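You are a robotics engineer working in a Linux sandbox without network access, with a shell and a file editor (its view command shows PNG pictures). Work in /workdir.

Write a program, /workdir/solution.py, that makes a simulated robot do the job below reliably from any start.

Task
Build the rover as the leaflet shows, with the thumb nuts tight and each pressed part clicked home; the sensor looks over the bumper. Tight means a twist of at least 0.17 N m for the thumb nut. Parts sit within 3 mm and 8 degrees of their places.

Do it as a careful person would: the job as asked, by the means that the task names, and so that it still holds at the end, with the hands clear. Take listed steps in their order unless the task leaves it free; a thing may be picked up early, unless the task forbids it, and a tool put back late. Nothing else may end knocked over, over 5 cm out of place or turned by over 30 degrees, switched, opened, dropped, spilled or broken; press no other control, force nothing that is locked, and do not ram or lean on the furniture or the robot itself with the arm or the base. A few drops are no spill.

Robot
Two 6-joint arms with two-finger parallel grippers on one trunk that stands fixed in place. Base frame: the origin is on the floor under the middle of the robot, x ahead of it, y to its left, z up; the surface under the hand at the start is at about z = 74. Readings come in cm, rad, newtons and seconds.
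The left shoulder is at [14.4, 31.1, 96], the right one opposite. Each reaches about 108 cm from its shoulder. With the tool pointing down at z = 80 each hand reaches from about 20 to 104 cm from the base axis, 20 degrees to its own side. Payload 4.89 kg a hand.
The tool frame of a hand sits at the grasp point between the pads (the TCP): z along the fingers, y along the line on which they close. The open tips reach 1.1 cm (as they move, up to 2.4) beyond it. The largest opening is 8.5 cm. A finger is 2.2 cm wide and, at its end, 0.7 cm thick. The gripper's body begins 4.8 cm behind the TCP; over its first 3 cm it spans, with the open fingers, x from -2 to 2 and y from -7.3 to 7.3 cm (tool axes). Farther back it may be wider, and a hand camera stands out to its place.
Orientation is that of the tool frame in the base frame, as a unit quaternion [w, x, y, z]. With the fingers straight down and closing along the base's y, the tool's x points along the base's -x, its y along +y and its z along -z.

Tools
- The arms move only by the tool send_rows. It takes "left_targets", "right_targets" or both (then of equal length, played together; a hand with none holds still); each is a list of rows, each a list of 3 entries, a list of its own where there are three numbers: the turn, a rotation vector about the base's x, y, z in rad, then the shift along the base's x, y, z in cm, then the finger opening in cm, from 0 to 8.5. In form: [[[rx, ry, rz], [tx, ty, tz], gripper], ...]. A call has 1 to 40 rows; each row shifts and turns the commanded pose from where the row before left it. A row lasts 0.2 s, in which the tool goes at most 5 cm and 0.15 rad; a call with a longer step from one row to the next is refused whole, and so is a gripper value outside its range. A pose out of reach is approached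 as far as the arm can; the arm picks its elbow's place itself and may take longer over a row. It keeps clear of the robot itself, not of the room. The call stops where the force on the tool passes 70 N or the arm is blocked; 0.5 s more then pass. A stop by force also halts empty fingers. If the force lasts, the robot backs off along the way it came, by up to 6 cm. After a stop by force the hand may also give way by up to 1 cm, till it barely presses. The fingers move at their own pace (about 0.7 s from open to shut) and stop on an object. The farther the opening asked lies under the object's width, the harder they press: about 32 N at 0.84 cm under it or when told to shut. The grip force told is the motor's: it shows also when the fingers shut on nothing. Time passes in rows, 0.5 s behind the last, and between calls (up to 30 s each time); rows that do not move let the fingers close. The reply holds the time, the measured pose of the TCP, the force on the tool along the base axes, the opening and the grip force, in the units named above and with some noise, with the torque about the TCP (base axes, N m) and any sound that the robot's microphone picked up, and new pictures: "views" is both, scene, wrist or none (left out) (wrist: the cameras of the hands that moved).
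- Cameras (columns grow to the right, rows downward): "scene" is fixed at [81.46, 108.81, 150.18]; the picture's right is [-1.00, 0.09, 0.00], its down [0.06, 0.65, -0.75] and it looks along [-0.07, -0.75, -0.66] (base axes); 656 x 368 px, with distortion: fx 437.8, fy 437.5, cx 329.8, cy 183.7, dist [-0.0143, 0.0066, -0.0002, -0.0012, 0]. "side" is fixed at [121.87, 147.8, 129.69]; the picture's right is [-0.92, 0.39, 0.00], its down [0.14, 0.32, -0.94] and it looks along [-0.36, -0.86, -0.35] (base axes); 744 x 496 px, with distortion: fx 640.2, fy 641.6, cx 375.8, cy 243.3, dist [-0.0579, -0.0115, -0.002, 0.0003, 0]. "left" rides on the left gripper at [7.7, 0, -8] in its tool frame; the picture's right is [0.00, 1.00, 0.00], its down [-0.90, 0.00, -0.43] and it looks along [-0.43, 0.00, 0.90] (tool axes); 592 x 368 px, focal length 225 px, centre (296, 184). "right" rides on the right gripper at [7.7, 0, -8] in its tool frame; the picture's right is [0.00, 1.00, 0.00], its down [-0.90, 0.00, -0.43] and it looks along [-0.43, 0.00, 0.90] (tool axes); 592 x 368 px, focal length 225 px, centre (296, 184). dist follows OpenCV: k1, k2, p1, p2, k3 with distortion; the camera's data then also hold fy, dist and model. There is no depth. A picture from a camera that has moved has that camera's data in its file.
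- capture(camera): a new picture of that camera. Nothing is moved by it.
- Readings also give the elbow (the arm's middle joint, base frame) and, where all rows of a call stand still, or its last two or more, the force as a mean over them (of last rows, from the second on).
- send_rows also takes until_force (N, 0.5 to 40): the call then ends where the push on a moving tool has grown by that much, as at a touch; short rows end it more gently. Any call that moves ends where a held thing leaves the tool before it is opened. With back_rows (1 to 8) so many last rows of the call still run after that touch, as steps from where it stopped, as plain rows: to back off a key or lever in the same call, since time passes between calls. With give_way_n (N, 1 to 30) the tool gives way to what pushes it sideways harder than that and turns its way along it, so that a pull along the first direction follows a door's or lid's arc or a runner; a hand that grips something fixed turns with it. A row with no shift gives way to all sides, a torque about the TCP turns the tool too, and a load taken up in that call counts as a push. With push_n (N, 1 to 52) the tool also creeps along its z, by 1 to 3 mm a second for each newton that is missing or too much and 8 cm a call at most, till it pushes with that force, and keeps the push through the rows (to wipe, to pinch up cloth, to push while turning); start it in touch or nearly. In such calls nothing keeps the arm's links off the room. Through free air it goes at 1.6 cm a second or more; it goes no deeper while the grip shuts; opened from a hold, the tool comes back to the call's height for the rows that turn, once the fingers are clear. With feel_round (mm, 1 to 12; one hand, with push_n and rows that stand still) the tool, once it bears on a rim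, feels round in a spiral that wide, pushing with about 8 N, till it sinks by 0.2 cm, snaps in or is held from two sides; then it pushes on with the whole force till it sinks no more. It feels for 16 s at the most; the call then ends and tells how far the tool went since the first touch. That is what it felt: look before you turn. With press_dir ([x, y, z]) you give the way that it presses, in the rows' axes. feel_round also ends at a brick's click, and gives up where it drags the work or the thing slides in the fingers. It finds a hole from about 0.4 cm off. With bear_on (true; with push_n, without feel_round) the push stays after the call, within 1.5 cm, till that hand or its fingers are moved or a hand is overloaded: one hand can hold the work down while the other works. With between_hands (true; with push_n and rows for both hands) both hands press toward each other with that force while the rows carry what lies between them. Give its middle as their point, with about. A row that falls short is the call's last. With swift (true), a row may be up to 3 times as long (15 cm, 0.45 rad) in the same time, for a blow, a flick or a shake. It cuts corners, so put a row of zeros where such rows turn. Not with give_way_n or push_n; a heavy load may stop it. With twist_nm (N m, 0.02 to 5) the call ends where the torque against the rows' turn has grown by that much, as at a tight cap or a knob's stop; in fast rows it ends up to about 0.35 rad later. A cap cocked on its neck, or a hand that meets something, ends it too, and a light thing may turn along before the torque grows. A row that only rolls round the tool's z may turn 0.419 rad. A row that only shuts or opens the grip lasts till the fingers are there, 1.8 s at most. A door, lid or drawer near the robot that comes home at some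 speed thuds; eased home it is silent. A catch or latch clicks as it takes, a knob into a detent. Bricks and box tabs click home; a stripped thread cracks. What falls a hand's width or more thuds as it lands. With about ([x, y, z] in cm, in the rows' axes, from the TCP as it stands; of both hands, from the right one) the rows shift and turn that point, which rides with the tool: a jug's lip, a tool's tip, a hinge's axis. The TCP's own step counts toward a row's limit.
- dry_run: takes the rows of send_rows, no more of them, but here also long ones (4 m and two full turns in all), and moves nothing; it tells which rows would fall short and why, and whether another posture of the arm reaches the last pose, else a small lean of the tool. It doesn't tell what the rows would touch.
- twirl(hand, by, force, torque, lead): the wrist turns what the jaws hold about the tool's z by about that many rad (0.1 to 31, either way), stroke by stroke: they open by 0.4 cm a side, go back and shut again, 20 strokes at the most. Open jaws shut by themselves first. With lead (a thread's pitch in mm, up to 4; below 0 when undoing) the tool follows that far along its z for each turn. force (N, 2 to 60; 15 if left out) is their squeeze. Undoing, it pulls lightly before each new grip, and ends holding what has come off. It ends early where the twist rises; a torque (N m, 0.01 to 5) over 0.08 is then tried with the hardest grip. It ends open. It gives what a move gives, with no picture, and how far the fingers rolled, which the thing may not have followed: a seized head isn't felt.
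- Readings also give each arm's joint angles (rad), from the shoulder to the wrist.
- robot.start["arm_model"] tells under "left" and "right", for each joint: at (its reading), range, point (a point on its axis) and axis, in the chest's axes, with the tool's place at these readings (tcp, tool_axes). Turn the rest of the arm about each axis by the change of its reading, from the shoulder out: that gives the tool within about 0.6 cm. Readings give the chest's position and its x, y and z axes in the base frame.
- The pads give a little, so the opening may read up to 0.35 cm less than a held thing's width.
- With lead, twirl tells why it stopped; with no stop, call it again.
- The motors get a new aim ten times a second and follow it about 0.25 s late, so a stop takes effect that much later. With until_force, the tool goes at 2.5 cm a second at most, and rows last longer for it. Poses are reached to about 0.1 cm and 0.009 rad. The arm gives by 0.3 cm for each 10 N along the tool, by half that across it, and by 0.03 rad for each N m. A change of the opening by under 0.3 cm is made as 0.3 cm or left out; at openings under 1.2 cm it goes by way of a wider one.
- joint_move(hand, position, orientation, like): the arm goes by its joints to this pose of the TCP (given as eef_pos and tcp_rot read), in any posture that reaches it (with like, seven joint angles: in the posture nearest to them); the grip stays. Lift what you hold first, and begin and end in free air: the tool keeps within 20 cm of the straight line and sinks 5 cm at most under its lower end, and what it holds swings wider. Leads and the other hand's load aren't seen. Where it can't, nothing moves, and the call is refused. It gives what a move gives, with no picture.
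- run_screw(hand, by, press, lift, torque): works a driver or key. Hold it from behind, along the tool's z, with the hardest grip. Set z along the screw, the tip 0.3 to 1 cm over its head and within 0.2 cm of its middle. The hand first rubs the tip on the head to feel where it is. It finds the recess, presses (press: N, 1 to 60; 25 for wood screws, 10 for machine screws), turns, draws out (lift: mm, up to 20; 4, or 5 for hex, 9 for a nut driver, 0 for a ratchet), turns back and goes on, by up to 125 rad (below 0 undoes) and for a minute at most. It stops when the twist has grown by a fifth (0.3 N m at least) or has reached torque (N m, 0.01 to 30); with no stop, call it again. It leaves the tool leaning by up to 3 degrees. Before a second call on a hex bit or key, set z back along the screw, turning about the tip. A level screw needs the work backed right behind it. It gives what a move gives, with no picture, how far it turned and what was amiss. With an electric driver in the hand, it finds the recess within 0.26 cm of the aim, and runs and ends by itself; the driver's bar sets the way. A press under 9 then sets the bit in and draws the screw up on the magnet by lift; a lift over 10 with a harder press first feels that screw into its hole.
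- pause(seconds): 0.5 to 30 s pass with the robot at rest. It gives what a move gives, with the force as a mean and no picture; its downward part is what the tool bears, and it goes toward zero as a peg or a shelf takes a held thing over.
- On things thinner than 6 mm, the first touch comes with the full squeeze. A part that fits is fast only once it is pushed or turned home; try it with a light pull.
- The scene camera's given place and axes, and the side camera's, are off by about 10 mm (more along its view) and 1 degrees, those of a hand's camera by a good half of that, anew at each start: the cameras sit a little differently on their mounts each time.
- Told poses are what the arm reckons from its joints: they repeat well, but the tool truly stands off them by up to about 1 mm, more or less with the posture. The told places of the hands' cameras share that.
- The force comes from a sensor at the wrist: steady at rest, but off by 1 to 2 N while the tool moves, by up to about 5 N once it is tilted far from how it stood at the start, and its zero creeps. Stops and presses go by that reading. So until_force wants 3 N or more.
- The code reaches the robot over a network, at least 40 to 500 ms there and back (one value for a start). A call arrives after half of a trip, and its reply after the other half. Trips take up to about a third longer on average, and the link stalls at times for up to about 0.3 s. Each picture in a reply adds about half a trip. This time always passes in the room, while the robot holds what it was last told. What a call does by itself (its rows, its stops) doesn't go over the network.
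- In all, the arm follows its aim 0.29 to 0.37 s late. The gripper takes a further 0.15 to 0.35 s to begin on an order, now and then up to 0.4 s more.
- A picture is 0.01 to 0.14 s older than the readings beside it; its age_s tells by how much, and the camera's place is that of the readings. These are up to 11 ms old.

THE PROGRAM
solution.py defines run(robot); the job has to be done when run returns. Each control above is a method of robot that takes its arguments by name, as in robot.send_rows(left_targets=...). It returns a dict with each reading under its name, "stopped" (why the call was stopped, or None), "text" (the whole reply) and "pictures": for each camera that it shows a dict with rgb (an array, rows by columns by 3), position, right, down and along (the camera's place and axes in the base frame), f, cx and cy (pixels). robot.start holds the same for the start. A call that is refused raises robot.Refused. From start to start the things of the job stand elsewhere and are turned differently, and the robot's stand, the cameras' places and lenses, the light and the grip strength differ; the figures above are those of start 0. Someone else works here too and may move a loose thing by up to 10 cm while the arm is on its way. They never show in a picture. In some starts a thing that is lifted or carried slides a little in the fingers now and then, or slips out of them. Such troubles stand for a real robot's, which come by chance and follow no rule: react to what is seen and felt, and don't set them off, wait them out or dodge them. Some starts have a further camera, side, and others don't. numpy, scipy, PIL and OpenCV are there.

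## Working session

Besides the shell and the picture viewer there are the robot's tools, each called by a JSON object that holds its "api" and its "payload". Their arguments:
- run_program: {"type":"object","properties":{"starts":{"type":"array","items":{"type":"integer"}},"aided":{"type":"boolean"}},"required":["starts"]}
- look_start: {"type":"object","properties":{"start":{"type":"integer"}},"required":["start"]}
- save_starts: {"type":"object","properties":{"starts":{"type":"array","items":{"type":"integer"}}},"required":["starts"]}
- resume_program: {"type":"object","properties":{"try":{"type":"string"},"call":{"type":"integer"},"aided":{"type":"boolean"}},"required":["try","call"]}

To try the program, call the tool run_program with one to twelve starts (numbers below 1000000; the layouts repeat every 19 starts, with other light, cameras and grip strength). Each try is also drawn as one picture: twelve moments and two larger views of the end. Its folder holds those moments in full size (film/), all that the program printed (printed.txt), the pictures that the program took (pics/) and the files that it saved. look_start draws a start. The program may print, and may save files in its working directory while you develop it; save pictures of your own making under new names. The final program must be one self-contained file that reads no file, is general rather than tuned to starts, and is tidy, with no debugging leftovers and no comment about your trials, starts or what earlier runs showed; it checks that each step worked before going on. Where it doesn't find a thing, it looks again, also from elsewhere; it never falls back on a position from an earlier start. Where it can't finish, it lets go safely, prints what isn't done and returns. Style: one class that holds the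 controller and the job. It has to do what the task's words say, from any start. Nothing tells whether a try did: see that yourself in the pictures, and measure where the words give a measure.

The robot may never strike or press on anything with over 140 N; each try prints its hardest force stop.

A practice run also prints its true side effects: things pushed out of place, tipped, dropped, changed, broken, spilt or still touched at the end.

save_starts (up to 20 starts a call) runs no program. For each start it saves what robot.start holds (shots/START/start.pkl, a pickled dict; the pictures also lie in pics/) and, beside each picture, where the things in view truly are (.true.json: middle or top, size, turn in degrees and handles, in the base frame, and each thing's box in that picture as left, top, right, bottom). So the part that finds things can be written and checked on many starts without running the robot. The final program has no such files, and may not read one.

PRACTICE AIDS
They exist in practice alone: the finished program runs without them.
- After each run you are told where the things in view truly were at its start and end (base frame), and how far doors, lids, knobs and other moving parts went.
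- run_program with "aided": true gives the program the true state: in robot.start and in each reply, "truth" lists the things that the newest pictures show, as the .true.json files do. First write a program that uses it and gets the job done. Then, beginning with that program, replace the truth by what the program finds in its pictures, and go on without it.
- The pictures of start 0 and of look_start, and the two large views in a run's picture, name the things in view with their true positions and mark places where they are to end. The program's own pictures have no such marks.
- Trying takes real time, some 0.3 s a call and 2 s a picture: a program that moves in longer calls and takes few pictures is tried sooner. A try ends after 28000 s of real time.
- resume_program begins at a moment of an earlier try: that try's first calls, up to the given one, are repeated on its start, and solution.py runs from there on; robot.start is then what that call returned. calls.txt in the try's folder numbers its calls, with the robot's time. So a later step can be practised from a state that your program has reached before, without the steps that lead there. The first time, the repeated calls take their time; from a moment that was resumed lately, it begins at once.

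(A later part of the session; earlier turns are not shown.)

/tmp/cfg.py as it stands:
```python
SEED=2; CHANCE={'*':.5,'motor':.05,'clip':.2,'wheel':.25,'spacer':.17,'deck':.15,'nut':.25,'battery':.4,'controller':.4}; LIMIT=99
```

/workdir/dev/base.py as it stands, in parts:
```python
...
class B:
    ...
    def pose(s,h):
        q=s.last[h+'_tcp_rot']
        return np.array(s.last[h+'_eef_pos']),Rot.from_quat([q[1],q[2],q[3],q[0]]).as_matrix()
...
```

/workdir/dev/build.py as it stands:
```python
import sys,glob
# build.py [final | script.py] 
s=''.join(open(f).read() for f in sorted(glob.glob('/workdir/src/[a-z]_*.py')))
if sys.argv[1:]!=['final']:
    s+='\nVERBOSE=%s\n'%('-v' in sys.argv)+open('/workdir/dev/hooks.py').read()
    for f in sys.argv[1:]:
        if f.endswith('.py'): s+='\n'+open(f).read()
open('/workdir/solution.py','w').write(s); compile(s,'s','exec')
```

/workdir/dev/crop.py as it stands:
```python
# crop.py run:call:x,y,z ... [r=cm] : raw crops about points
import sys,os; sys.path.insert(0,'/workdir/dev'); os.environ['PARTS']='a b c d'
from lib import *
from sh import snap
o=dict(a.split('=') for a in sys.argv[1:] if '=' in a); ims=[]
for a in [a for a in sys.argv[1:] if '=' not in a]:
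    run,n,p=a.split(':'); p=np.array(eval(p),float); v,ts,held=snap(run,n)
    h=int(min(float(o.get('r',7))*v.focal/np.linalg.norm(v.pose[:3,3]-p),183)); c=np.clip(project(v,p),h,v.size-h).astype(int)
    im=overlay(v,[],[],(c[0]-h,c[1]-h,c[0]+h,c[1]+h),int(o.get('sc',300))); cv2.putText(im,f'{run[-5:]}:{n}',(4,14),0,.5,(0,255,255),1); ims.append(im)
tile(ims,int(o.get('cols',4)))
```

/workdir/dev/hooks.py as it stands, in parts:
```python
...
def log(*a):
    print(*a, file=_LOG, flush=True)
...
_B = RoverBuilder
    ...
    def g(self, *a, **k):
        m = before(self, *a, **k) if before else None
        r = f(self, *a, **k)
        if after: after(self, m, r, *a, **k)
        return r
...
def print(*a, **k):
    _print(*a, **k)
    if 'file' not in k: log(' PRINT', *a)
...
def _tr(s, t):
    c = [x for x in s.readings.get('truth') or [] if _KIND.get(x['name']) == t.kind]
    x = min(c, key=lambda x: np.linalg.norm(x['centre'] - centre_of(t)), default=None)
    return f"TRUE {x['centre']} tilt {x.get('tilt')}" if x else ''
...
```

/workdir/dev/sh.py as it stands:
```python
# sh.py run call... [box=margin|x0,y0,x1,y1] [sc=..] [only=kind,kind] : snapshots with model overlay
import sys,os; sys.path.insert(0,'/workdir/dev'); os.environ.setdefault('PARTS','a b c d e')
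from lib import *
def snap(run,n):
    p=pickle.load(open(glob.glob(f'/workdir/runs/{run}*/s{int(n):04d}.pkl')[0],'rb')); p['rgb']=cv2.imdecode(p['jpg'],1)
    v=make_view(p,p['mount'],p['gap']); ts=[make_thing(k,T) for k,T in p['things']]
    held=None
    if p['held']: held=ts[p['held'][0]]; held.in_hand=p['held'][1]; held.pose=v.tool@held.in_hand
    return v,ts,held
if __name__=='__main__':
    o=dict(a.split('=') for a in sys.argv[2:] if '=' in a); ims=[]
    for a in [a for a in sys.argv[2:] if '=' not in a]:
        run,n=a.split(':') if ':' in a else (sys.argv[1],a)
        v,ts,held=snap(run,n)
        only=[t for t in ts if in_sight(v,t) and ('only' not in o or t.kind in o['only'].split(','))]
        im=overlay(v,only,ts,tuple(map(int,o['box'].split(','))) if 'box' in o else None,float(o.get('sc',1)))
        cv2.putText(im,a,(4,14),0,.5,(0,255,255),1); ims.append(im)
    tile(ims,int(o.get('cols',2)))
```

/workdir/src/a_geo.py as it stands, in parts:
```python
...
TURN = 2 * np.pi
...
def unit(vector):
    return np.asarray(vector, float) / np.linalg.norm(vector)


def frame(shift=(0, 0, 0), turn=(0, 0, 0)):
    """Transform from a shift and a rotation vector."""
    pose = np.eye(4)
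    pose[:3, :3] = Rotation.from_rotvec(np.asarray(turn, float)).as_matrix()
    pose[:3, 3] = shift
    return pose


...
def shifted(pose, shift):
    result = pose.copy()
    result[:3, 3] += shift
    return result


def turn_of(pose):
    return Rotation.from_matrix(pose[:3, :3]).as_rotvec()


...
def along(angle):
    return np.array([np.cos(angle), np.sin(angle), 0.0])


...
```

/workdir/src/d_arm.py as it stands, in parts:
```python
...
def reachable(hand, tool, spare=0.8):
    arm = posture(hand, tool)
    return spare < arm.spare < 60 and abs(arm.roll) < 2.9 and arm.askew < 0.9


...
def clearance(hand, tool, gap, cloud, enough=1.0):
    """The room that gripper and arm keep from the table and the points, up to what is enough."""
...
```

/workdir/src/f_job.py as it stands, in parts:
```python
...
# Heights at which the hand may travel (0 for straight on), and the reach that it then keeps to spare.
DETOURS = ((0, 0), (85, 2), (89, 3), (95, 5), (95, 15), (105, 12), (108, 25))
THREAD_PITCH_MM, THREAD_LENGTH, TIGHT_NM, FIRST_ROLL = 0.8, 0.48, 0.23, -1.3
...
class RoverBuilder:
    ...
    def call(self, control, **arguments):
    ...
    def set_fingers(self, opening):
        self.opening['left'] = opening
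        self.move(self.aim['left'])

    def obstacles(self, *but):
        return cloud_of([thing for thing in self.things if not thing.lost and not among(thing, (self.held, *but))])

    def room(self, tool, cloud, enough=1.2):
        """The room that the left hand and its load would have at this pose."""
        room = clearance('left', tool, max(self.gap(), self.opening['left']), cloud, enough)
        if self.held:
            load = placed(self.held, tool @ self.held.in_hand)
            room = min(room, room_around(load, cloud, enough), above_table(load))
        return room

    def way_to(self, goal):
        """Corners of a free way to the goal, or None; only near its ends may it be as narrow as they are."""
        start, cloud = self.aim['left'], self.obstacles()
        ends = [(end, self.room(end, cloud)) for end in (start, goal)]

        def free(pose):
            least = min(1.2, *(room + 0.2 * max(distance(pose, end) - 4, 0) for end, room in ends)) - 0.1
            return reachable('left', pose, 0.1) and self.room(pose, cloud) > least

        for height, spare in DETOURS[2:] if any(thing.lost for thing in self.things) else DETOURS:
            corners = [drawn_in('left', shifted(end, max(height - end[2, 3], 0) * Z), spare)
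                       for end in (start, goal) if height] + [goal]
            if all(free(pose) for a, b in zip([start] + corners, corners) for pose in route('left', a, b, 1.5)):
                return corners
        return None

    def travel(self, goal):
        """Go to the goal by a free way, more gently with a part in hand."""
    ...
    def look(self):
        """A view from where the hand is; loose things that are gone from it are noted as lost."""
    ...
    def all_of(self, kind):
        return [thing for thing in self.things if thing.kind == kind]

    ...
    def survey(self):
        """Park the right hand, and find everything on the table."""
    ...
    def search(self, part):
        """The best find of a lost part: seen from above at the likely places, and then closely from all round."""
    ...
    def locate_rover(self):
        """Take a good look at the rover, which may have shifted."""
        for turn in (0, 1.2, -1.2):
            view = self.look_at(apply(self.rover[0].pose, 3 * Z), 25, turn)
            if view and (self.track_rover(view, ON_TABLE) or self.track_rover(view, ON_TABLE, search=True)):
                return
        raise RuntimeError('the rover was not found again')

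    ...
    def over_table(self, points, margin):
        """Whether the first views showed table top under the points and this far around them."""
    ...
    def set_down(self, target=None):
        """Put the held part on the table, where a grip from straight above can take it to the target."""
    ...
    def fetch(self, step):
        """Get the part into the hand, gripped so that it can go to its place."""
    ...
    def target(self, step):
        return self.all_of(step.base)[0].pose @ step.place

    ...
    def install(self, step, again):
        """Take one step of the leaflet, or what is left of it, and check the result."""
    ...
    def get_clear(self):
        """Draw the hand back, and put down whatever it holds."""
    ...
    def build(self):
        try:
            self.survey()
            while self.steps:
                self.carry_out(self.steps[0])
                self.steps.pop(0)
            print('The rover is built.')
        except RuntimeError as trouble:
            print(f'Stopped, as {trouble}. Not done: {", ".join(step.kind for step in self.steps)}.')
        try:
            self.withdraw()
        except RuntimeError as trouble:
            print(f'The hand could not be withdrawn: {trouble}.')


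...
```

```bash
cd /workdir && grep -h TIGHTEN runs/030_start*/log.txt | cut -c1-150; echo; grep -B14 -A3 "TIGHTEN True .* 0.07\]" runs/030_start201/log.txt | cut -c1-210
```

```text
 TIGHTEN True [0.   0.07 0.07 0.1  0.14 0.18 0.18 0.25] grip0.1
 TIGHTEN True [0.   0.09 0.12 0.17 0.18 0.22 0.28] grip0.1
 TIGHTEN True [0.   0.13 0.22 0.29] grip0.1
 TIGHTEN True [0.   0.09 0.1  0.14 0.2  0.22 0.25] grip0.1
 TIGHTEN True [0.   0.06 0.11 0.12 0.18 0.2  0.21 0.15 0.07] grip0.0
 TIGHTEN True [0.   0.07 0.13 0.15 0.2  0.23] grip0.0
 TIGHTEN True [0.   0.13 0.19 0.26] grip0.1
 TIGHTEN True [0.   0.13 0.19 0.13 0.26] grip0.0
 TIGHTEN True [0.   0.1  0.12 0.14 0.17 0.22 0.16 0.08] grip0.0
 TIGHTEN True [0.   0.12 0.11 0.19 0.2  0.25] grip0.1
 TIGHTEN True [0.   0.12 0.13 0.17 0.2  0.26] grip0.0
 TIGHTEN True [0.   0.13 0.16 0.22 0.28] grip0.1
 TIGHTEN True [0.   0.05 0.04 0.08 0.12 0.15 0.16 0.17 0.21 0.25] grip0.0
 TIGHTEN True [0.   0.1  0.1  0.16 0.21 0.25] grip0.0
 TIGHTEN True [0.   0.13 0.17 0.23 0.27] grip0.0
 TIGHTEN True [0.   0.11 0.12 0.14 0.24] grip0.1
 TIGHTEN True [0.   0.06 0.11 0.13 0.15 0.17 0.17 0.29] grip0.0
 TIGHTEN True [0.   0.09 0.14 0.14 0.17 0.23 0.26] grip0.0
 TIGHTEN True [0.   0.12 0.15 0.17 0.23] grip0.2
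 TIGHTEN True [0.   0.15 0.12 0.24] grip0.0
 TIGHTEN True [0.   0.12 0.2  0.2  0.26] grip0.1
 TIGHTEN True [0.   0.1  0.14 0.18 0.25] grip0.1
 TIGHTEN True [0.   0.08 0.09 0.14 0.17 0.17 0.27] grip0.1
 TIGHTEN True [0.   0.16 0.21 0.29] grip0.0
 TIGHTEN True [0.   0.09 0.09 0.13 0.2  0.23 0.29] grip0.0
 TIGHTEN True [0.   0.06 0.07 0.1  0.09 0.13 0.18 0.24] grip0.1
 TIGHTEN True [0.   0.09 0.1  0.16 0.22 0.25] grip0.1
 TIGHTEN True [0.   0.11 0.17 0.2  0.25] grip0.1
 TIGHTEN True [0.   0.09 0.12 0.16 0.19 0.21 0.16 0.11] grip0.0
 TIGHTEN True [0.   0.1  0.12 0.15 0.19 0.19 0.25] grip0.1
 TIGHTEN True [0.   0.11 0.15 0.18 0.21 0.24] grip0.0
 TIGHTEN True [0.   0.14 0.12 0.13 0.23 0.27] grip0.1
 TIGHTEN True [0.   0.1  0.14 0.15 0.2  0.25] grip0.1
 TIGHTEN True [0.   0.11 0.16 0.15 0.19 0.24] grip0.1
 TIGHTEN True [0.   0.1  0.09 0.08 0.13 0.15 0.14 0.26] grip0.1
 TIGHTEN True [0.   0.1  0.12 0.15 0.15 0.26] grip0.0

  #373 t888.8 send_ l n27 [0. 0. 0.]  -> [78.26, 29.94, 82.5] F[ 0.8 -0.2  0.6] M[ 0.01  0.1  -0.01] g3.74/0.1  
  #374 t963.4 twirl l n0  {'hand': 'left', 'by': 31, 'lead': 0.8, 'torque': 0.07} -> [78.16, 30.12, 82.55] F[0.6 0.  0.7] M[0.   0.07 0.  ] g3.74/0.1 {'fingers rolled': 17.698, 'strokes': 8} STOP o the torque a
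  #375 t965.0 send_ l n1 [0. 0. 0.]  -> [78.16, 30.12, 82.55] F[0.5 0.  1. ] M[ 0.    0.06 -0.01] g2.48/33.9  
  #376 t966.4 send_ l n3 [0 0 0] {'push_n': 5} -> [78.16, 30.12, 82.55] F[-0.4  0.3  5.1] M[-0.02  0.11  0.  ] g2.48/33.9  
  #377 t967.5 send_ l n1 [0. 0. 0.]  -> [78.16, 30.12, 82.55] F[-0.6  0.3  4.8] M[-0.02  0.1   0.06] g2.48/33.8  
  #378 t968.4 send_ l n1 [0. 0. 0.]  -> [78.16, 30.12, 82.55] F[-0.4  0.3  4.9] M[-0.01  0.09  0.11] g2.48/33.8  
  #379 t969.5 send_ l n1 [0. 0. 0.]  -> [78.16, 30.12, 82.55] F[-0.5 -0.3  5.3] M[0.08 0.1  0.12] g2.48/33.8  
  #380 t970.5 send_ l n1 [0. 0. 0.]  -> [78.16, 30.12, 82.55] F[-0.6  0.1  5.2] M[0.04 0.05 0.18] g2.48/33.6  
  #381 t971.4 send_ l n1 [0. 0. 0.]  -> [78.16, 30.12, 82.55] F[ 0.  -0.3  4.9] M[0.07 0.16 0.2 ] g2.48/33.7  
  #382 t972.5 send_ l n1 [0. 0. 0.]  -> [78.19, 30.11, 82.54] F[ 0.  -0.2  5.4] M[-0.01  0.02  0.21] g2.48/33.8  
  #383 t973.4 send_ l n1 [0. 0. 0.]  -> [78.21, 30.09, 82.52] F[ 0.2 -0.6  4.8] M[0.03 0.1  0.15] g2.48/33.7  
  #384 t974.4 send_ l n1 [0. 0. 0.]  -> [78.21, 30.07, 82.48] F[-0.1 -0.3  5.1] M[0.   0.07 0.07] g2.45/34.0  
  #385 t975.6 send_ l n2 [0 0 0] {'push_n': 1} -> [78.2, 30.07, 82.48] F[ 4.  -0.6  1. ] M[-0.03  0.05  0.01] g2.45/33.5  
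  #386 t977.0 send_ l n1 [0. 0. 0.]  -> [78.1, 30.11, 82.49] F[0.5 0.  1.4] M[0.01 0.05 0.  ] g3.85/0.0  
 TIGHTEN True [0.   0.06 0.11 0.12 0.18 0.2  0.21 0.15 0.07] grip0.0
  #387 t978.7 send_ l n4 [-0.1   0.03  4.51]  -> [78.05, 30.12, 87.05] F[ 0.9 -0.1  0.3] M[ 0.04  0.13 -0.02] g3.85/0.1  
  #388 look
 track True sup0.55 d [-0.03 -0.11 -0.  ] r[ 0.   0.  -0.9] 
```

```bash
cd /workdir && export OMP_NUM_THREADS=1 && sed -n '/== 01_motor/,/== 02_clip/p' runs/030_start207/log.txt | grep "look" | tr -d '\n'; echo; python3 dev/crop.py 030_start207:53:102.3,40.5,75 030_start207:66:88.9,43.4,75 030_start207:89:83.6,39.2,75 030_start207:91:83.6,39.2,75 030_start207:93:83.6,39.2,75 030_start207:87:83.6,39.2,75 030_start207:110:89,43.5,75 030_start207:130:84,28,76.5 r=4.5 sc=380
```

```text
  #53 look  #58 look  #60 look  #66 look  #76 look  #78 look  #80 look  #82 look  #85 look  #89 look  #93 look  #95 look  #100 look  #104 look  #110 look  #119 look  #130 lookTraceback (most recent call last):
  File "/workdir/dev/crop.py", line 7, in <module>
    run,n,p=a.split(':'); p=np.array(eval(p),float); v,ts,held=snap(run,n)
                                                               ~~~~^^^^^^^
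  File "/workdir/dev/sh.py", line 5, in snap
    p=pickle.load(open(glob.glob(f'/workdir/runs/{run}*/s{int(n):04d}.pkl')[0],'rb')); p['rgb']=cv2.imdecode(p['jpg'],1)
                       ~~~~~~~~~~~~~~~~~~~~~~~~~~~~~~~~~~~~~~~~~~~~~~~~~~~~^^^
IndexError: list index out of range
```

```bash
cd /workdir && export OMP_NUM_THREADS=1 && python3 dev/crop.py 030_start207:53:102.3,40.5,75 030_start207:66:88.9,43.4,75 030_start207:85:83.6,39.2,75 030_start207:89:83.6,39.2,75 030_start207:93:83.6,39.2,75 030_start207:95:83.6,39.2,75  030_start207:110:89,43.5,75 030_start207:130:84,28,76.5 r=4.5 sc=380
```

```text
(no output)
```

View /tmp/a.png

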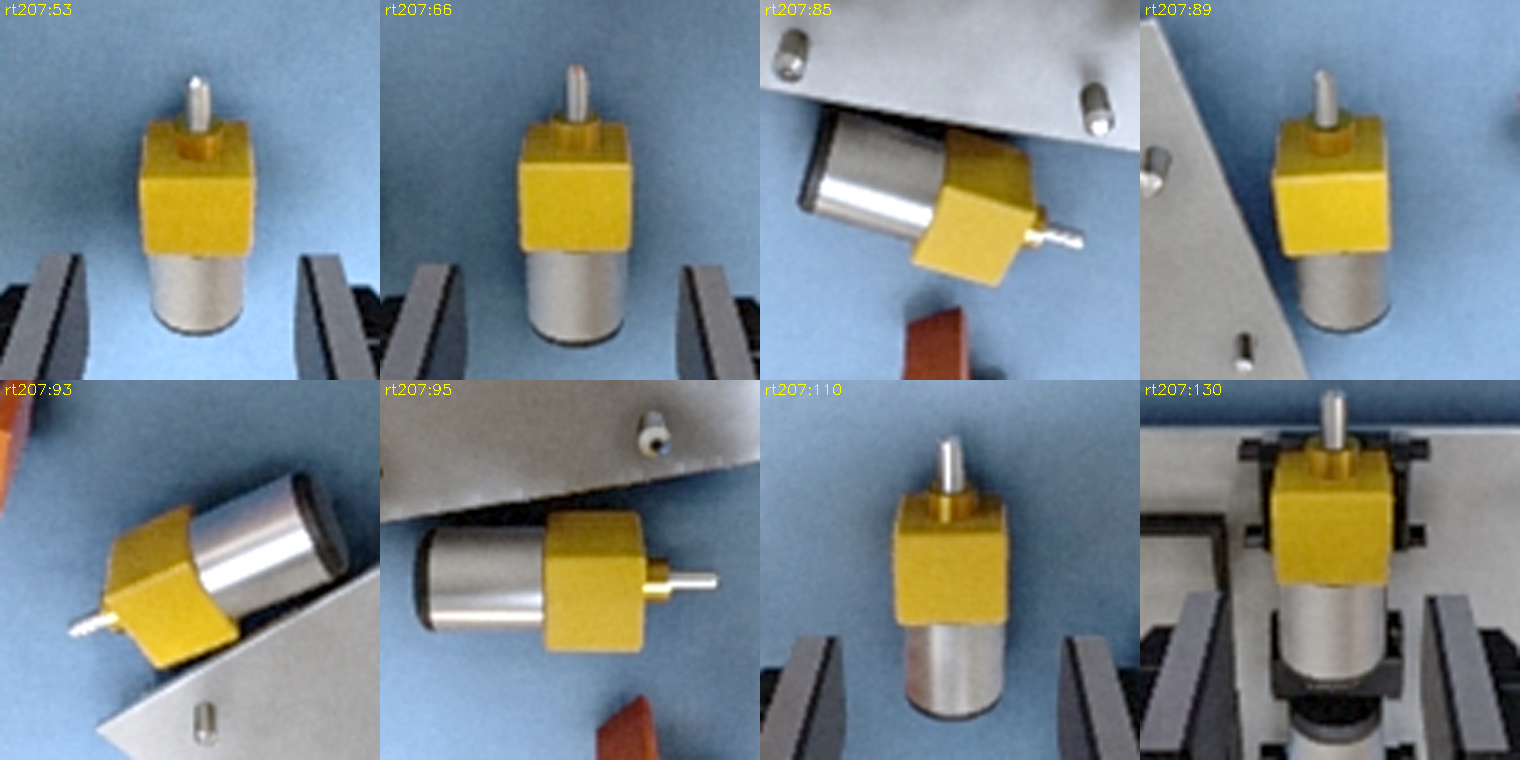

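```bash
cd /workdir && cat > dev/heights.py <<'E'
import sys,glob,re,collections,numpy as np
H=collections.defaultdict(list)
for d in glob.glob(f'runs/{sys.argv[1]}_start*'):
    step=None; z0=None; top=0
    for l in open(d+'/log.txt'):
        if l.startswith('=='): step=l.split()[1]
        m=re.search(r'send_ l n\d+ .*-> \[([-\d.]+), ([-\d.]+), ([-\d.]+)\].* g([-\d.]+)/([-\d.]+)',l)
        if m:
            z,f=float(m[3]),float(m[5])
            if f>15:
                if z0 is None: z0=z; top=z
                top=max(top,z)
            elif z0 is not None:
                if top-z0>1: H[step].append(round(top-z0,1))
                z0=None
for k in sorted(H): print(k,sorted(H[k]))
E
python3 dev/heights.py 030; grep -h -B1 "left the tool" runs/030_start*/log.txt | cut -c1-130
```

```text
00_motor [4.7, 4.9, 4.9, 4.9, 4.9, 4.9, 5.0, 5.0, 7.3, 7.3, 7.4, 7.4, 11.5]
01_motor [3.0, 3.0, 4.9, 4.9, 4.9, 4.9, 5.0, 5.0, 5.0, 5.0, 5.0, 5.0, 7.4, 7.4, 7.4, 7.8, 8.0, 8.1, 8.7, 8.8, 8.8, 8.8, 11.3, 11.3, 11.4, 11.4]
02_clip [4.9, 4.9, 6.8, 6.8, 6.9, 6.9, 6.9, 6.9, 6.9, 10.8, 10.8, 10.8, 10.9, 10.9]
03_clip [4.9, 5.0, 5.1, 6.8, 6.8, 6.8, 6.9, 6.9, 6.9, 10.8, 10.8, 10.8, 10.8, 10.9, 11.0]
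04_wheel [4.1, 4.1, 4.1, 4.1, 4.1, 4.2, 4.2, 4.3, 4.3, 4.3, 4.3, 4.7, 7.1, 7.1, 7.1, 7.1, 7.2, 11.0, 11.0, 11.1, 11.1, 11.1, 11.1, 11.1]
05_wheel [4.1, 4.1, 4.1, 4.2, 4.2, 4.2, 4.2, 4.2, 4.3, 4.4, 5.1, 5.5, 5.5, 5.5, 5.5, 5.5, 5.5, 5.5, 5.5, 5.6, 5.6, 5.6, 6.0, 11.1]
06_bumper [4.6, 4.7, 4.8, 4.8, 8.0, 8.1, 8.1, 8.1, 8.1, 8.1, 8.2, 8.2]
07_battery [3.0, 4.9, 4.9, 5.0, 5.0, 5.0, 5.0, 5.0, 5.0, 5.0, 5.0, 5.1, 8.2, 8.2, 8.3, 8.3, 8.3, 8.3, 8.3, 8.3, 8.3, 8.3, 8.4, 16.1]
08_spacer [8.8, 8.8, 8.9, 8.9, 8.9, 8.9, 8.9, 8.9, 9.0, 9.0, 9.0, 9.0]
09_spacer [8.9, 8.9, 8.9, 8.9, 8.9, 8.9, 8.9, 8.9, 9.0, 9.0, 9.0, 9.0]
10_spacer [8.9, 8.9, 8.9, 9.0, 9.0, 9.0, 9.0, 9.0, 9.0, 9.1, 10.5, 10.6]
11_deck [7.2, 7.2, 7.3, 7.3, 7.3, 7.3, 7.3, 7.3, 7.4, 7.4, 7.4, 7.5]
12_nut [8.8, 8.9, 8.9, 8.9, 8.9, 8.9, 9.0, 9.0, 9.0, 9.0, 9.0, 9.0]
13_nut [3.0, 8.8, 8.9, 8.9, 8.9, 8.9, 8.9, 8.9, 8.9, 8.9, 8.9, 9.0, 9.0]
14_nut [8.8, 8.8, 8.9, 8.9, 8.9, 8.9, 9.0, 9.0, 9.0, 9.0, 9.0, 9.0]
15_sensor [7.3, 8.2, 8.3, 8.3, 8.3, 8.3, 8.4, 8.4, 8.4, 8.4, 8.4, 8.5, 11.3]
16_controller [2.9, 8.5, 8.5, 8.5, 8.5, 8.6, 8.6, 8.6, 8.7, 12.5, 12.5, 12.5, 12.5]
17_beacon [8.3, 8.3, 8.4, 8.4, 8.5, 12.1, 12.1, 12.2, 12.2, 12.2, 12.2, 12.3]
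18_antenna [8.3, 8.3, 8.3, 8.3, 8.4, 8.4, 8.4, 8.4, 8.5, 8.5, 8.5, 8.5]
 load motor d [-0.04  0.05  0.01] r[0. 0. 0.]  
  #43 t91.8 send_ l n7 [-13.9    9.99   1.96]  -> [88.83, 42.73, 81.69] F[0.1 0.6 0.4] M[-0.05  0.04 -0.04] g1.19/0.1  STOP  the h
--
 load battery d [-0.02 -0.   -0.01] r[ 0.  -0.1  0.4]  
  #218 t408.7 send_ l n8 [-13.74 -10.88   2.04]  -> [87.11, 46.58, 82.04] F[ 0.1 -0.9 -0.6] M[0.11 0.   0.01] g2.2/0.0  STOP  the 
--
  #403 t1203.4 send_ l n2 [0.   0.   4.25]  -> [51.8, -1.86, 84.93] F[ 1.4 -0.9 -1.4] M[0.1  0.23 0.01] g4.21/30.7  
  #404 t1206.0 send_ l n19 [30.23 35.36  1.  ]  -> [65.79, 14.42, 85.34] F[ 0.9 -0.5 -1.4] M[0.06 0.11 0.01] g3.04/0.0  STOP  the 
--
  #70 t122.4 send_ l n3 [0. 0. 3.]  -> [88.51, 43.41, 80.58] F[-0.1 -0.4 -0.9] M[ 0.05  0.   -0.01] g2.39/32.1  
  #71 t124.0 send_ l n4 [0.   0.   8.38]  -> [88.52, 43.42, 88.53] F[ 0.2 -0.5 -0.7] M[0.07 0.05 0.01] g1.24/0.0  STOP  the held t
--
  #435 t885.1 send_ l n3 [0. 0. 3.]  -> [50.6, 19.78, 79.61] F[ 0.3 -0.6 -0.6] M[ 0.09  0.06 -0.01] g2.48/32.1  
  #436 t887.3 send_ l n14 [30.78 12.43  5.89]  -> [67.16, 26.44, 82.74] F[0.7 0.  0.3] M[0.   0.09 0.01] g1.31/0.0  STOP  the held
--
  #550 t1353.2 send_ l n3 [0. 0. 3.]  -> [57.39, 15.72, 79.66] F[ 0.2  0.2 -0.3] M[-0.03  0.03  0.  ] g4.81/31.7  
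  #551 t1354.8 send_ l n3 [0.   0.   5.35]  -> [57.33, 15.72, 85.02] F[ 0.3 -0.2 -0.5] M[0.02 0.05 0.  ] g3.61/0.1  STOP  the held
```

```bash
cd /workdir && grep -H "FOUND" runs/0{21,22,23,24,25,26,27,28,30}_start*/log.txt 2>/dev/null | sed 's/runs\///; s/\/log.txt: FOUND//' | awk '{k=$2; c[k]++} END{for(k in c) print k,c[k]}'; grep -H "FOUND nut" runs/0*/log.txt | sed 's/runs\///; s/\/log.txt: FOUND//' | cut -c1-170 | head -40; cat dev/inject.py
```

```text
battery 18
clip 31
spacer 24
nut 7
wheel 32
motor 16
bumper 67
antenna 7
sensor 17
deck 11
controller 6
beacon 7
028_start40 nut None TRUE [58.6, 19.2, 74.6] tilt 0
028_start40 nut None TRUE [58.6, 19.2, 74.6] tilt 0
028_start40 nut None TRUE [58.6, 19.2, 74.6] tilt 0
028_start40 nut None TRUE [58.6, 19.2, 74.6] tilt 0
028_start52 nut [59.92 25.74 74.6 ] up[-0.  0.  1.] like0.94 TRUE [59.9, 25.8, 74.6] tilt 0
030_start207 nut [61.89 24.64 74.6 ] up[-0. -0.  1.] like0.84 
030_start211 nut [51.61 18.59 74.6 ] up[-0.  0.  1.] like0.81 
# practice only: lets parts fall on their way, to exercise the recovery
_lu0 = _B.line_up
def _inject(b, step, rng):
    here, there, cloud = b.aim['left'], b.target(step), b.obstacles()
    for _ in range(80):
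        u = rng.uniform(0, 1); p = (1 - u) * here[:3, 3] + u * there[:3, 3]; p[2] = rng.uniform(79, 89)
        tilt = rng.uniform(0, 1.4 if step.kind != 'deck' else 0.2) * along(rng.uniform(0, TURN))
        tool = frame(p, tilt) @ frame(turn=turn_of(here)); d = along(rng.uniform(0, TURN)) * rng.uniform(0, 2.2)
        poses = [shifted(tool, k * d) for k in range(-3, 3)]
        if all(reachable('left', q, 1) and b.room(q, cloud) > 1 and clearance('left', q, 8.5, cloud) > .5 for q in poses) and b.way_to(poses[0]): break
    else: return
    b.travel(poses[0]); shut = b.opening['left']
    log(f' INJECT {step.kind} at {p} tilt {np.linalg.norm(tilt):.1f} speed {np.linalg.norm(d) * 5:.0f}')
    b.call('send_rows', left_targets=[[[0, 0, 0], d.tolist(), float(shut if k < 2 else 8.5)] for k in range(5)])
    b.aim['left'] = b.tool(); b.set_fingers(shut)
def _line_up(self, step, *a, **k):
    if not getattr(step, 'dropped', False):
        step.dropped = True
        rng = np.random.default_rng([int(abs(self.things[1].pose[1, 3])), int(self.things[2].pose[0, 3]), len(self.steps), SEED])
        if rng.uniform() < CHANCE.get(step.kind, CHANCE['*']): _inject(self, step, rng)
    return _lu0(self, step, *a, **k)
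_B.line_up = _line_up
_co0 = _B.carry_out
def _carry_out(self, step):
    if 19 - len(self.steps) >= LIMIT: raise RuntimeError('limit')
    if not [t for t in self.all_of(step.kind) if not among(t, self.rover)]: return print('SKIPPED', step.kind)
    try: return _co0(self, step)
    except Exception as e:
        if not isinstance(e, RuntimeError): log(_tb.format_exc())
        print('FAILED', step.kind, e)
        if step.kind in ('deck', 'spacer', 'motor'): raise RuntimeError('structural')
        self.things = [t for t in self.things if not t.lost and (t is not step.part or t is self.held)]
        self.get_clear()
_B.carry_out = _carry_out
```

```bash
cd /workdir && python3 - <<'E'
import re
p='src/f_job.py'; s=open(p).read()
s=s.replace("DETOURS = ((0, 0), (85, 2), (89, 3), (95, 5), (95, 15), (105, 12), (108, 25))",
"LOW_WAYS = ((0, 0), (83, 1), (85, 2), (87, 2))\nHIGH_WAYS = ((89, 3), (95, 5), (95, 15), (105, 12), (108, 25))")
s=s.replace("for height, spare in DETOURS[2:] if any(thing.lost for thing in self.things) else DETOURS:",
"for height, spare in HIGH_WAYS if any(thing.lost for thing in self.things) else LOW_WAYS + HIGH_WAYS:")
s=s.replace("""        except RuntimeError as trouble:
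            print(f'Stopped, as""","""        except Exception as trouble:
            print(f'Stopped, as""")
open(p,'w').write(s)
E
cat > dev/droptest.py <<'E'
# practice only: drop parts of some kinds over and over, and see whether they come back into the hand upright
class _Cap(BaseException): pass
_c1 = _B.call
def _capped(self, control, **k):
    if self.readings.get('t', 0) > CAP + 500: raise _Cap()
    return _c1(self, control, **k)
_B.call = _capped
def _drop(b, step, rng):
    here, there, cloud = b.aim['left'], b.target(step), b.obstacles()
    for _ in range(200):
        u = rng.uniform(0.1, 0.75); p = (1 - u) * here[:3, 3] + u * there[:3, 3]; p[2] = rng.uniform(80, 87)
        tilt = rng.uniform(*TILT) * along(rng.uniform(0, TURN))
        tool = frame(p, tilt) @ frame(turn=turn_of(here)); d = unit((there - here)[:3, 3] * [1, 1, 0]) * rng.uniform(0, 2.2)
        poses = [shifted(tool, k * d) for k in range(-3, 3)]
        if b.over_table(p[None], 9)[0] and all(reachable('left', q, 1) and b.room(q, cloud) > 1 and clearance('left', q, 8.5, cloud) > .5 for q in poses) and b.way_to(poses[0]): break
    else: return
    b.travel(poses[0]); shut = b.opening['left']
    log(f' INJECT {step.kind} at {p} tilt {np.linalg.norm(tilt):.1f} speed {np.linalg.norm(d) * 5:.0f}')
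    b.call('send_rows', left_targets=[[[0, 0, 0], d.tolist(), float(shut if k < 2 else 8.5)] for k in range(5)])
    b.aim['left'] = b.tool(); b.set_fingers(shut)
def _install(self, step, again):
    step.part.lost |= again
    self.fetch(step)
    if not again: _drop(self, step, self.rng)
    self.look(); log(f' RESULT {step.kind} held #{_N["call"]}', _tr(self, step.part))
    self.set_down()
_B.install = _install
def _build(self):
    self.survey()
    self.rng = np.random.default_rng([int(abs(self.things[1].pose[1, 3] * 10)), int(self.things[2].pose[0, 3] * 10), SEED])
    steps = [s for s in self.steps if s.kind in KINDS]; n = 0
    try:
        while self.readings['t'] < CAP:
            step = steps[n % len(steps)]; n += 1
            parts = self.all_of(step.kind)
            if not parts: continue
            self.step, step.part = step, parts[self.rng.integers(len(parts))]
            log(f'== {n:02d}_{step.kind} after call {_N["call"]}')
            for attempt in range(4):
                try:
                    if attempt: self.get_clear(); self.locate_rover()
                    self.install(step, attempt > 0); break
                except RuntimeError as e: log(' PRINT', e)
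            else:
                log(' RESULT', step.kind, 'FAILED'); self.things = [t for t in self.things if not t.lost and t is not step.part]
                if not any(self.all_of(k) for k in KINDS): break
    except _Cap: log(' RESULT cap')
_B.build = _build
E
echo "SEED=1; KINDS=('nut',); CAP=900; TILT=(0.5,1.5)" > /tmp/cfg.py; python3 dev/build.py /tmp/cfg.py dev/droptest.py
```

```text
(no output)
```

{"api": "run_program", "payload": {"starts": [100,101,102,103,104,105], "aided": true}}

```text
start 100: the program ran to its end; ended at 1402 s after 711 calls; force stops 0; side effects: none; picture: runs/031_start100/film.png
truly, at the start (base frame, cm): rover chassis middle [81.8, 32.7, 77.4], turned -139.0 degrees; gear motor middle [95.1, 27.9, 75.2], turned 35.0 degrees; gear motor middle [99.1, 36.5, 75.2], turned 58.0 degrees; rover battery middle [102.2, 58.8, 75.1], turned -111.0 degrees; spacer middle [63.5, 35.4, 75.8], turned -122.0 degrees; spacer middle [56.9, 27.8, 75.8], turned -103.0 degrees; spacer middle [60.3, 30.5, 75.8], turned -151.0 degrees; rover deck middle [70.6, 16.8, 76.3], turned -124.0 degrees; motor clip middle [92.7, 39.3, 75.5], turned -142.0 degrees; rover wheel middle [112.6, 56.3, 77.6], turned -38.0 degrees; motor clip middle [86.6, 43.3, 75.5], turned -99.0 degrees; rover wheel middle [108.8, 52.1, 77.6], turned -38.0 degrees; bumper middle [86.4, 53.0, 75.1], turned -121.0 degrees; thumb nut middle [52.9, 18.5, 74.6], turned -131.0 degrees; thumb nut middle [49.1, 14.7, 74.6], turned -140.0 degrees; thumb nut middle [41.9, 14.1, 74.6], turned -133.0 degrees
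truly, at the end (base frame, cm): rover chassis middle [81.8, 32.7, 77.4], turned -139.0 degrees; gear motor middle [95.1, 27.9, 75.2], turned 35.0 degrees; gear motor middle [99.1, 36.5, 75.2], turned 58.0 degrees; rover battery middle [102.2, 58.8, 75.1], turned -111.0 degrees; spacer middle [63.5, 35.4, 75.8], turned -122.0 degrees; spacer middle [56.9, 27.8, 75.8], turned -103.0 degrees; spacer middle [60.3, 30.5, 75.8], turned -151.0 degrees; rover deck middle [70.6, 16.8, 76.3], turned -124.0 degrees; motor clip middle [92.7, 39.3, 75.5], turned -142.0 degrees; rover wheel middle [112.6, 56.3, 77.6], turned -38.0 degrees; motor clip middle [86.6, 43.3, 75.5], turned -99.0 degrees; rover wheel middle [108.8, 52.1, 77.6], turned -38.0 degrees; bumper middle [86.4, 53.0, 75.1], turned -121.0 degrees; thumb nut middle [85.9, 16.4, 74.6], turned 69.0 degrees; thumb nut middle [67.8, 31.4, 74.6], turned -88.0 degrees; thumb nut middle [41.9, 14.1, 74.6], turned -133.0 degrees

start 101: the program ran to its end; ended at 1401 s after 720 calls; force stops 0; side effects: rover nut on the floor; picture: runs/031_start101/film.png
truly, at the start (base frame, cm): rover chassis middle [83.0, 30.6, 77.4], turned -158.0 degrees; gear motor middle [92.3, 42.7, 75.2], turned 48.0 degrees; gear motor middle [102.0, 34.4, 75.2], turned 71.0 degrees; rover battery middle [102.9, 62.3, 75.1], turned -144.0 degrees; spacer middle [65.1, 22.5, 75.8], turned -126.0 degrees; spacer middle [57.1, 28.7, 75.8], turned -121.0 degrees; spacer middle [67.8, 25.4, 75.8], turned -165.0 degrees; rover deck middle [75.8, 7.2, 76.3], turned -158.0 degrees; motor clip middle [97.5, 46.2, 75.5], turned -135.0 degrees; rover wheel middle [110.6, 52.9, 77.6], turned -64.0 degrees; motor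 clip middle [86.3, 49.3, 75.5], turned -161.0 degrees; rover wheel middle [105.4, 50.8, 77.6], turned -64.0 degrees; bumper middle [89.4, 59.7, 75.1], turned -130.0 degrees; thumb nut middle [52.6, 18.8, 74.6], turned -129.0 degrees; thumb nut middle [60.1, 20.6, 74.6], turned -131.0 degrees; thumb nut middle [41.7, 9.3, 74.6], turned -105.0 degrees
truly, at the end (base frame, cm): rover chassis middle [82.7, 31.5, 77.4], turned -158.0 degrees; gear motor middle [92.3, 42.7, 75.2], turned 48.0 degrees; gear motor middle [102.0, 34.4, 75.2], turned 71.0 degrees; rover battery middle [102.9, 62.3, 75.1], turned -144.0 degrees; spacer middle [69.8, 18.1, 75.8], turned 136.0 degrees; spacer middle [57.1, 28.7, 75.8], turned -121.0 degrees; spacer middle [68.4, 27.3, 75.8], turned -164.0 degrees; rover deck middle [75.8, 7.2, 76.3], turned -158.0 degrees; motor clip middle [97.5, 46.2, 75.5], turned -135.0 degrees; rover wheel middle [110.6, 52.9, 77.6], turned -64.0 degrees; motor clip middle [86.3, 49.3, 75.5], turned -161.0 degrees; rover wheel middle [105.4, 50.8, 77.6], turned -64.0 degrees; bumper middle [89.4, 59.7, 75.1], turned -130.0 degrees; thumb nut middle [73.7, 22.5, 74.6], turned 122.0 degrees; thumb nut middle [15.3, -70.7, 1.3], turned 44.0 degrees; thumb nut middle [67.7, 34.5, 74.6], turned -1.0 degrees

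start 102: the program ran to its end; ended at 1402 s after 757 calls; force stops 0; side effects: none; picture: runs/031_start102/film.png
truly, at the start (base frame, cm): rover chassis middle [80.8, 26.9, 77.4], turned -123.0 degrees; gear motor middle [96.7, 44.7, 75.2], turned 24.0 degrees; gear motor middle [100.0, 34.1, 75.2], turned 16.0 degrees; rover battery middle [96.1, 57.1, 75.1], turned -128.0 degrees; spacer middle [69.9, 39.0, 75.8], turned -129.0 degrees; spacer middle [63.2, 35.0, 75.8], turned -148.0 degrees; spacer middle [58.5, 28.4, 75.8], turned -133.0 degrees; rover deck middle [67.9, 14.7, 76.3], turned -143.0 degrees; motor clip middle [83.2, 46.9, 75.5], turned -128.0 degrees; rover wheel middle [110.7, 56.5, 77.6], turned -28.0 degrees; motor clip middle [75.0, 44.8, 75.5], turned -147.0 degrees; rover wheel middle [107.8, 51.7, 77.6], turned -28.0 degrees; bumper middle [88.9, 58.0, 75.1], turned -141.0 degrees; thumb nut middle [51.4, 20.2, 74.6], turned -107.0 degrees; thumb nut middle [47.6, 13.8, 74.6], turned -130.0 degrees; thumb nut middle [47.6, -0.7, 74.6], turned -101.0 degrees
truly, at the end (base frame, cm): rover chassis middle [80.8, 26.9, 77.4], turned -123.0 degrees; gear motor middle [96.7, 44.7, 75.2], turned 24.0 degrees; gear motor middle [100.0, 34.1, 75.2], turned 16.0 degrees; rover battery middle [96.1, 57.1, 75.1], turned -128.0 degrees; spacer middle [69.9, 39.0, 75.8], turned -129.0 degrees; spacer middle [63.2, 35.0, 75.8], turned -148.0 degrees; spacer middle [58.5, 28.4, 75.8], turned -133.0 degrees; rover deck middle [67.9, 14.7, 76.3], turned -143.0 degrees; motor clip middle [83.2, 46.9, 75.5], turned -128.0 degrees; rover wheel middle [110.7, 56.5, 77.6], turned -28.0 degrees; motor clip middle [75.0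, 44.8, 75.5], turned -147.0 degrees; rover wheel middle [107.8, 51.7, 77.6], turned -28.0 degrees; bumper middle [88.9, 58.0, 75.1], turned -141.0 degrees; thumb nut middle [51.4, 20.2, 74.6], turned -107.0 degrees; thumb nut middle [47.6, 13.8, 74.6], turned -130.0 degrees; thumb nut middle [64.8, 28.5, 74.6], turned -86.0 degrees

start 103: the program ran to its end; ended at 1401 s after 738 calls; force stops 0; side effects: rover nut is still touched; picture: runs/031_start103/film.png
truly, at the start (base frame, cm): rover chassis middle [85.5, 32.0, 77.4], turned -161.0 degrees; gear motor middle [96.9, 43.3, 75.2], turned 48.0 degrees; gear motor middle [104.1, 38.1, 75.2], turned 32.0 degrees; rover battery middle [103.7, 61.9, 75.1], turned -168.0 degrees; spacer middle [70.6, 37.1, 75.8], turned -140.0 degrees; spacer middle [65.4, 37.3, 75.8], turned -152.0 degrees; spacer middle [55.2, 25.2, 75.8], turned -132.0 degrees; rover deck middle [67.6, 19.6, 76.3], turned -151.0 degrees; motor clip middle [82.3, 51.4, 75.5], turned -159.0 degrees; rover wheel middle [110.4, 52.2, 77.6], turned -39.0 degrees; motor clip middle [90.9, 51.2, 75.5], turned -133.0 degrees; rover wheel middle [106.7, 48.0, 77.6], turned -39.0 degrees; bumper middle [94.6, 63.6, 75.1], turned -118.0 degrees; thumb nut middle [48.9, 21.0, 74.6], turned -130.0 degrees; thumb nut middle [47.9, 15.1, 74.6], turned -134.0 degrees; thumb nut middle [43.3, 7.4, 74.6], turned -146.0 degrees
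truly, at the end (base frame, cm): rover chassis middle [85.5, 32.0, 77.4], turned -161.0 degrees; gear motor middle [96.9, 43.3, 75.2], turned 48.0 degrees; gear motor middle [104.1, 38.1, 75.2], turned 32.0 degrees; rover battery middle [103.7, 61.9, 75.1], turned -168.0 degrees; spacer middle [70.8, 37.2, 75.8], turned -138.0 degrees; spacer middle [65.4, 37.3, 75.8], turned -152.0 degrees; spacer middle [55.2, 25.2, 75.8], turned -132.0 degrees; rover deck middle [67.6, 19.6, 76.3], turned -151.0 degrees; motor clip middle [82.3, 51.4, 75.5], turned -159.0 degrees; rover wheel middle [110.4, 52.2, 77.6], turned -39.0 degrees; motor clip middle [90.9, 51.2, 75.5], turned -133.0 degrees; rover wheel middle [106.7, 48.0, 77.6], turned -39.0 degrees; bumper middle [94.6, 63.6, 75.1], turned -118.0 degrees; thumb nut middle [77.0, 7.4, 74.6], turned -140.0 degrees; thumb nut middle [73.8, 31.5, 75.4], turned -94.0 degrees; thumb nut middle [43.7, 10.3, 74.6], turned -75.0 degrees

start 104: the program ran to its end; ended at 1400 s after 778 calls; force stops 0; side effects: none; picture: runs/031_start104/film.png
truly, at the start (base frame, cm): rover chassis middle [83.1, 27.1, 77.4], turned -153.0 degrees; gear motor middle [97.7, 32.4, 75.2], turned 19.0 degrees; gear motor middle [102.4, 42.5, 75.2], turned 59.0 degrees; rover battery middle [100.8, 59.2, 75.1], turned -160.0 degrees; spacer middle [64.8, 32.0, 75.8], turned -155.0 degrees; spacer middle [62.7, 24.0, 75.8], turned -118.0 degrees; spacer middle [54.9, 24.7, 75.8], turned -125.0 degrees; rover deck middle [69.0, 14.1, 76.3], turned -126.0 degrees; motor clip middle [94.9, 48.0, 75.5], turned -122.0 degrees; rover wheel middle [112.4, 55.2, 77.6], turned -32.0 degrees; motor clip middle [87.4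, 49.9, 75.5], turned -138.0 degrees; rover wheel middle [109.1, 50.6, 77.6], turned -32.0 degrees; bumper middle [84.0, 55.3, 75.1], turned -126.0 degrees; thumb nut middle [51.3, 18.5, 74.6], turned -157.0 degrees; thumb nut middle [57.4, 18.9, 74.6], turned -145.0 degrees; thumb nut middle [43.4, 7.9, 74.6], turned -154.0 degrees
truly, at the end (base frame, cm):

start 105: the program ran to its end; ended at 1385 s after 729 calls; force stops 0; side effects: none; picture: runs/031_start105/film.png
truly, at the start (base frame, cm): rover chassis middle [80.9, 32.3, 77.4], turned -148.0 degrees; gear motor middle [91.9, 40.2, 75.2], turned 64.0 degrees; gear motor middle [103.9, 37.1, 75.2], turned 81.0 degrees; rover battery middle [102.5, 59.7, 75.1], turned -117.0 degrees; spacer middle [63.9, 36.6, 75.8], turned -148.0 degrees; spacer middle [60.6, 33.4, 75.8], turned -129.0 degrees; spacer middle [59.2, 25.8, 75.8], turned -127.0 degrees; rover deck middle [69.1, 18.7, 76.3], turned -132.0 degrees; motor clip middle [92.2, 51.3, 75.5], turned -122.0 degrees; rover wheel middle [112.7, 51.4, 77.6], turned -65.0 degrees; motor clip middle [85.7, 50.4, 75.5], turned -147.0 degrees; rover wheel middle [107.5, 49.3, 77.6], turned -65.0 degrees; bumper middle [93.9, 61.1, 75.1], turned -133.0 degrees; thumb nut middle [53.0, 19.4, 74.6], turned -129.0 degrees; thumb nut middle [48.4, 12.3, 74.6], turned -132.0 degrees; thumb nut middle [46.8, 17.9, 74.6], turned -153.0 degrees
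truly, at the end (base frame, cm): rover chassis middle [80.9, 32.3, 77.4], turned -148.0 degrees; gear motor middle [91.9, 40.2, 75.2], turned 64.0 degrees; gear motor middle [103.9, 37.1, 75.2], turned 81.0 degrees; rover battery middle [102.5, 59.7, 75.1], turned -117.0 degrees; spacer middle [63.9, 36.6, 75.8], turned -148.0 degrees; spacer middle [60.6, 33.4, 75.8], turned -129.0 degrees; spacer middle [56.7, 26.5, 74.7], turned -103.0 degrees; rover deck middle [69.1, 18.7, 76.3], turned -132.0 degrees; motor clip middle [92.2, 51.3, 75.5], turned -122.0 degrees; rover wheel middle [112.7, 51.4, 77.6], turned -65.0 degrees; motor clip middle [85.7, 50.4, 75.5], turned -147.0 degrees; rover wheel middle [107.5, 49.3, 77.6], turned -65.0 degrees; bumper middle [93.9, 61.1, 75.1], turned -133.0 degrees; thumb nut middle [86.1, 15.8, 74.6], turned 35.0 degrees; thumb nut middle [48.4, 12.3, 74.6], turned -132.0 degrees; thumb nut middle [46.8, 17.9, 74.6], turned -153.0 degrees
```

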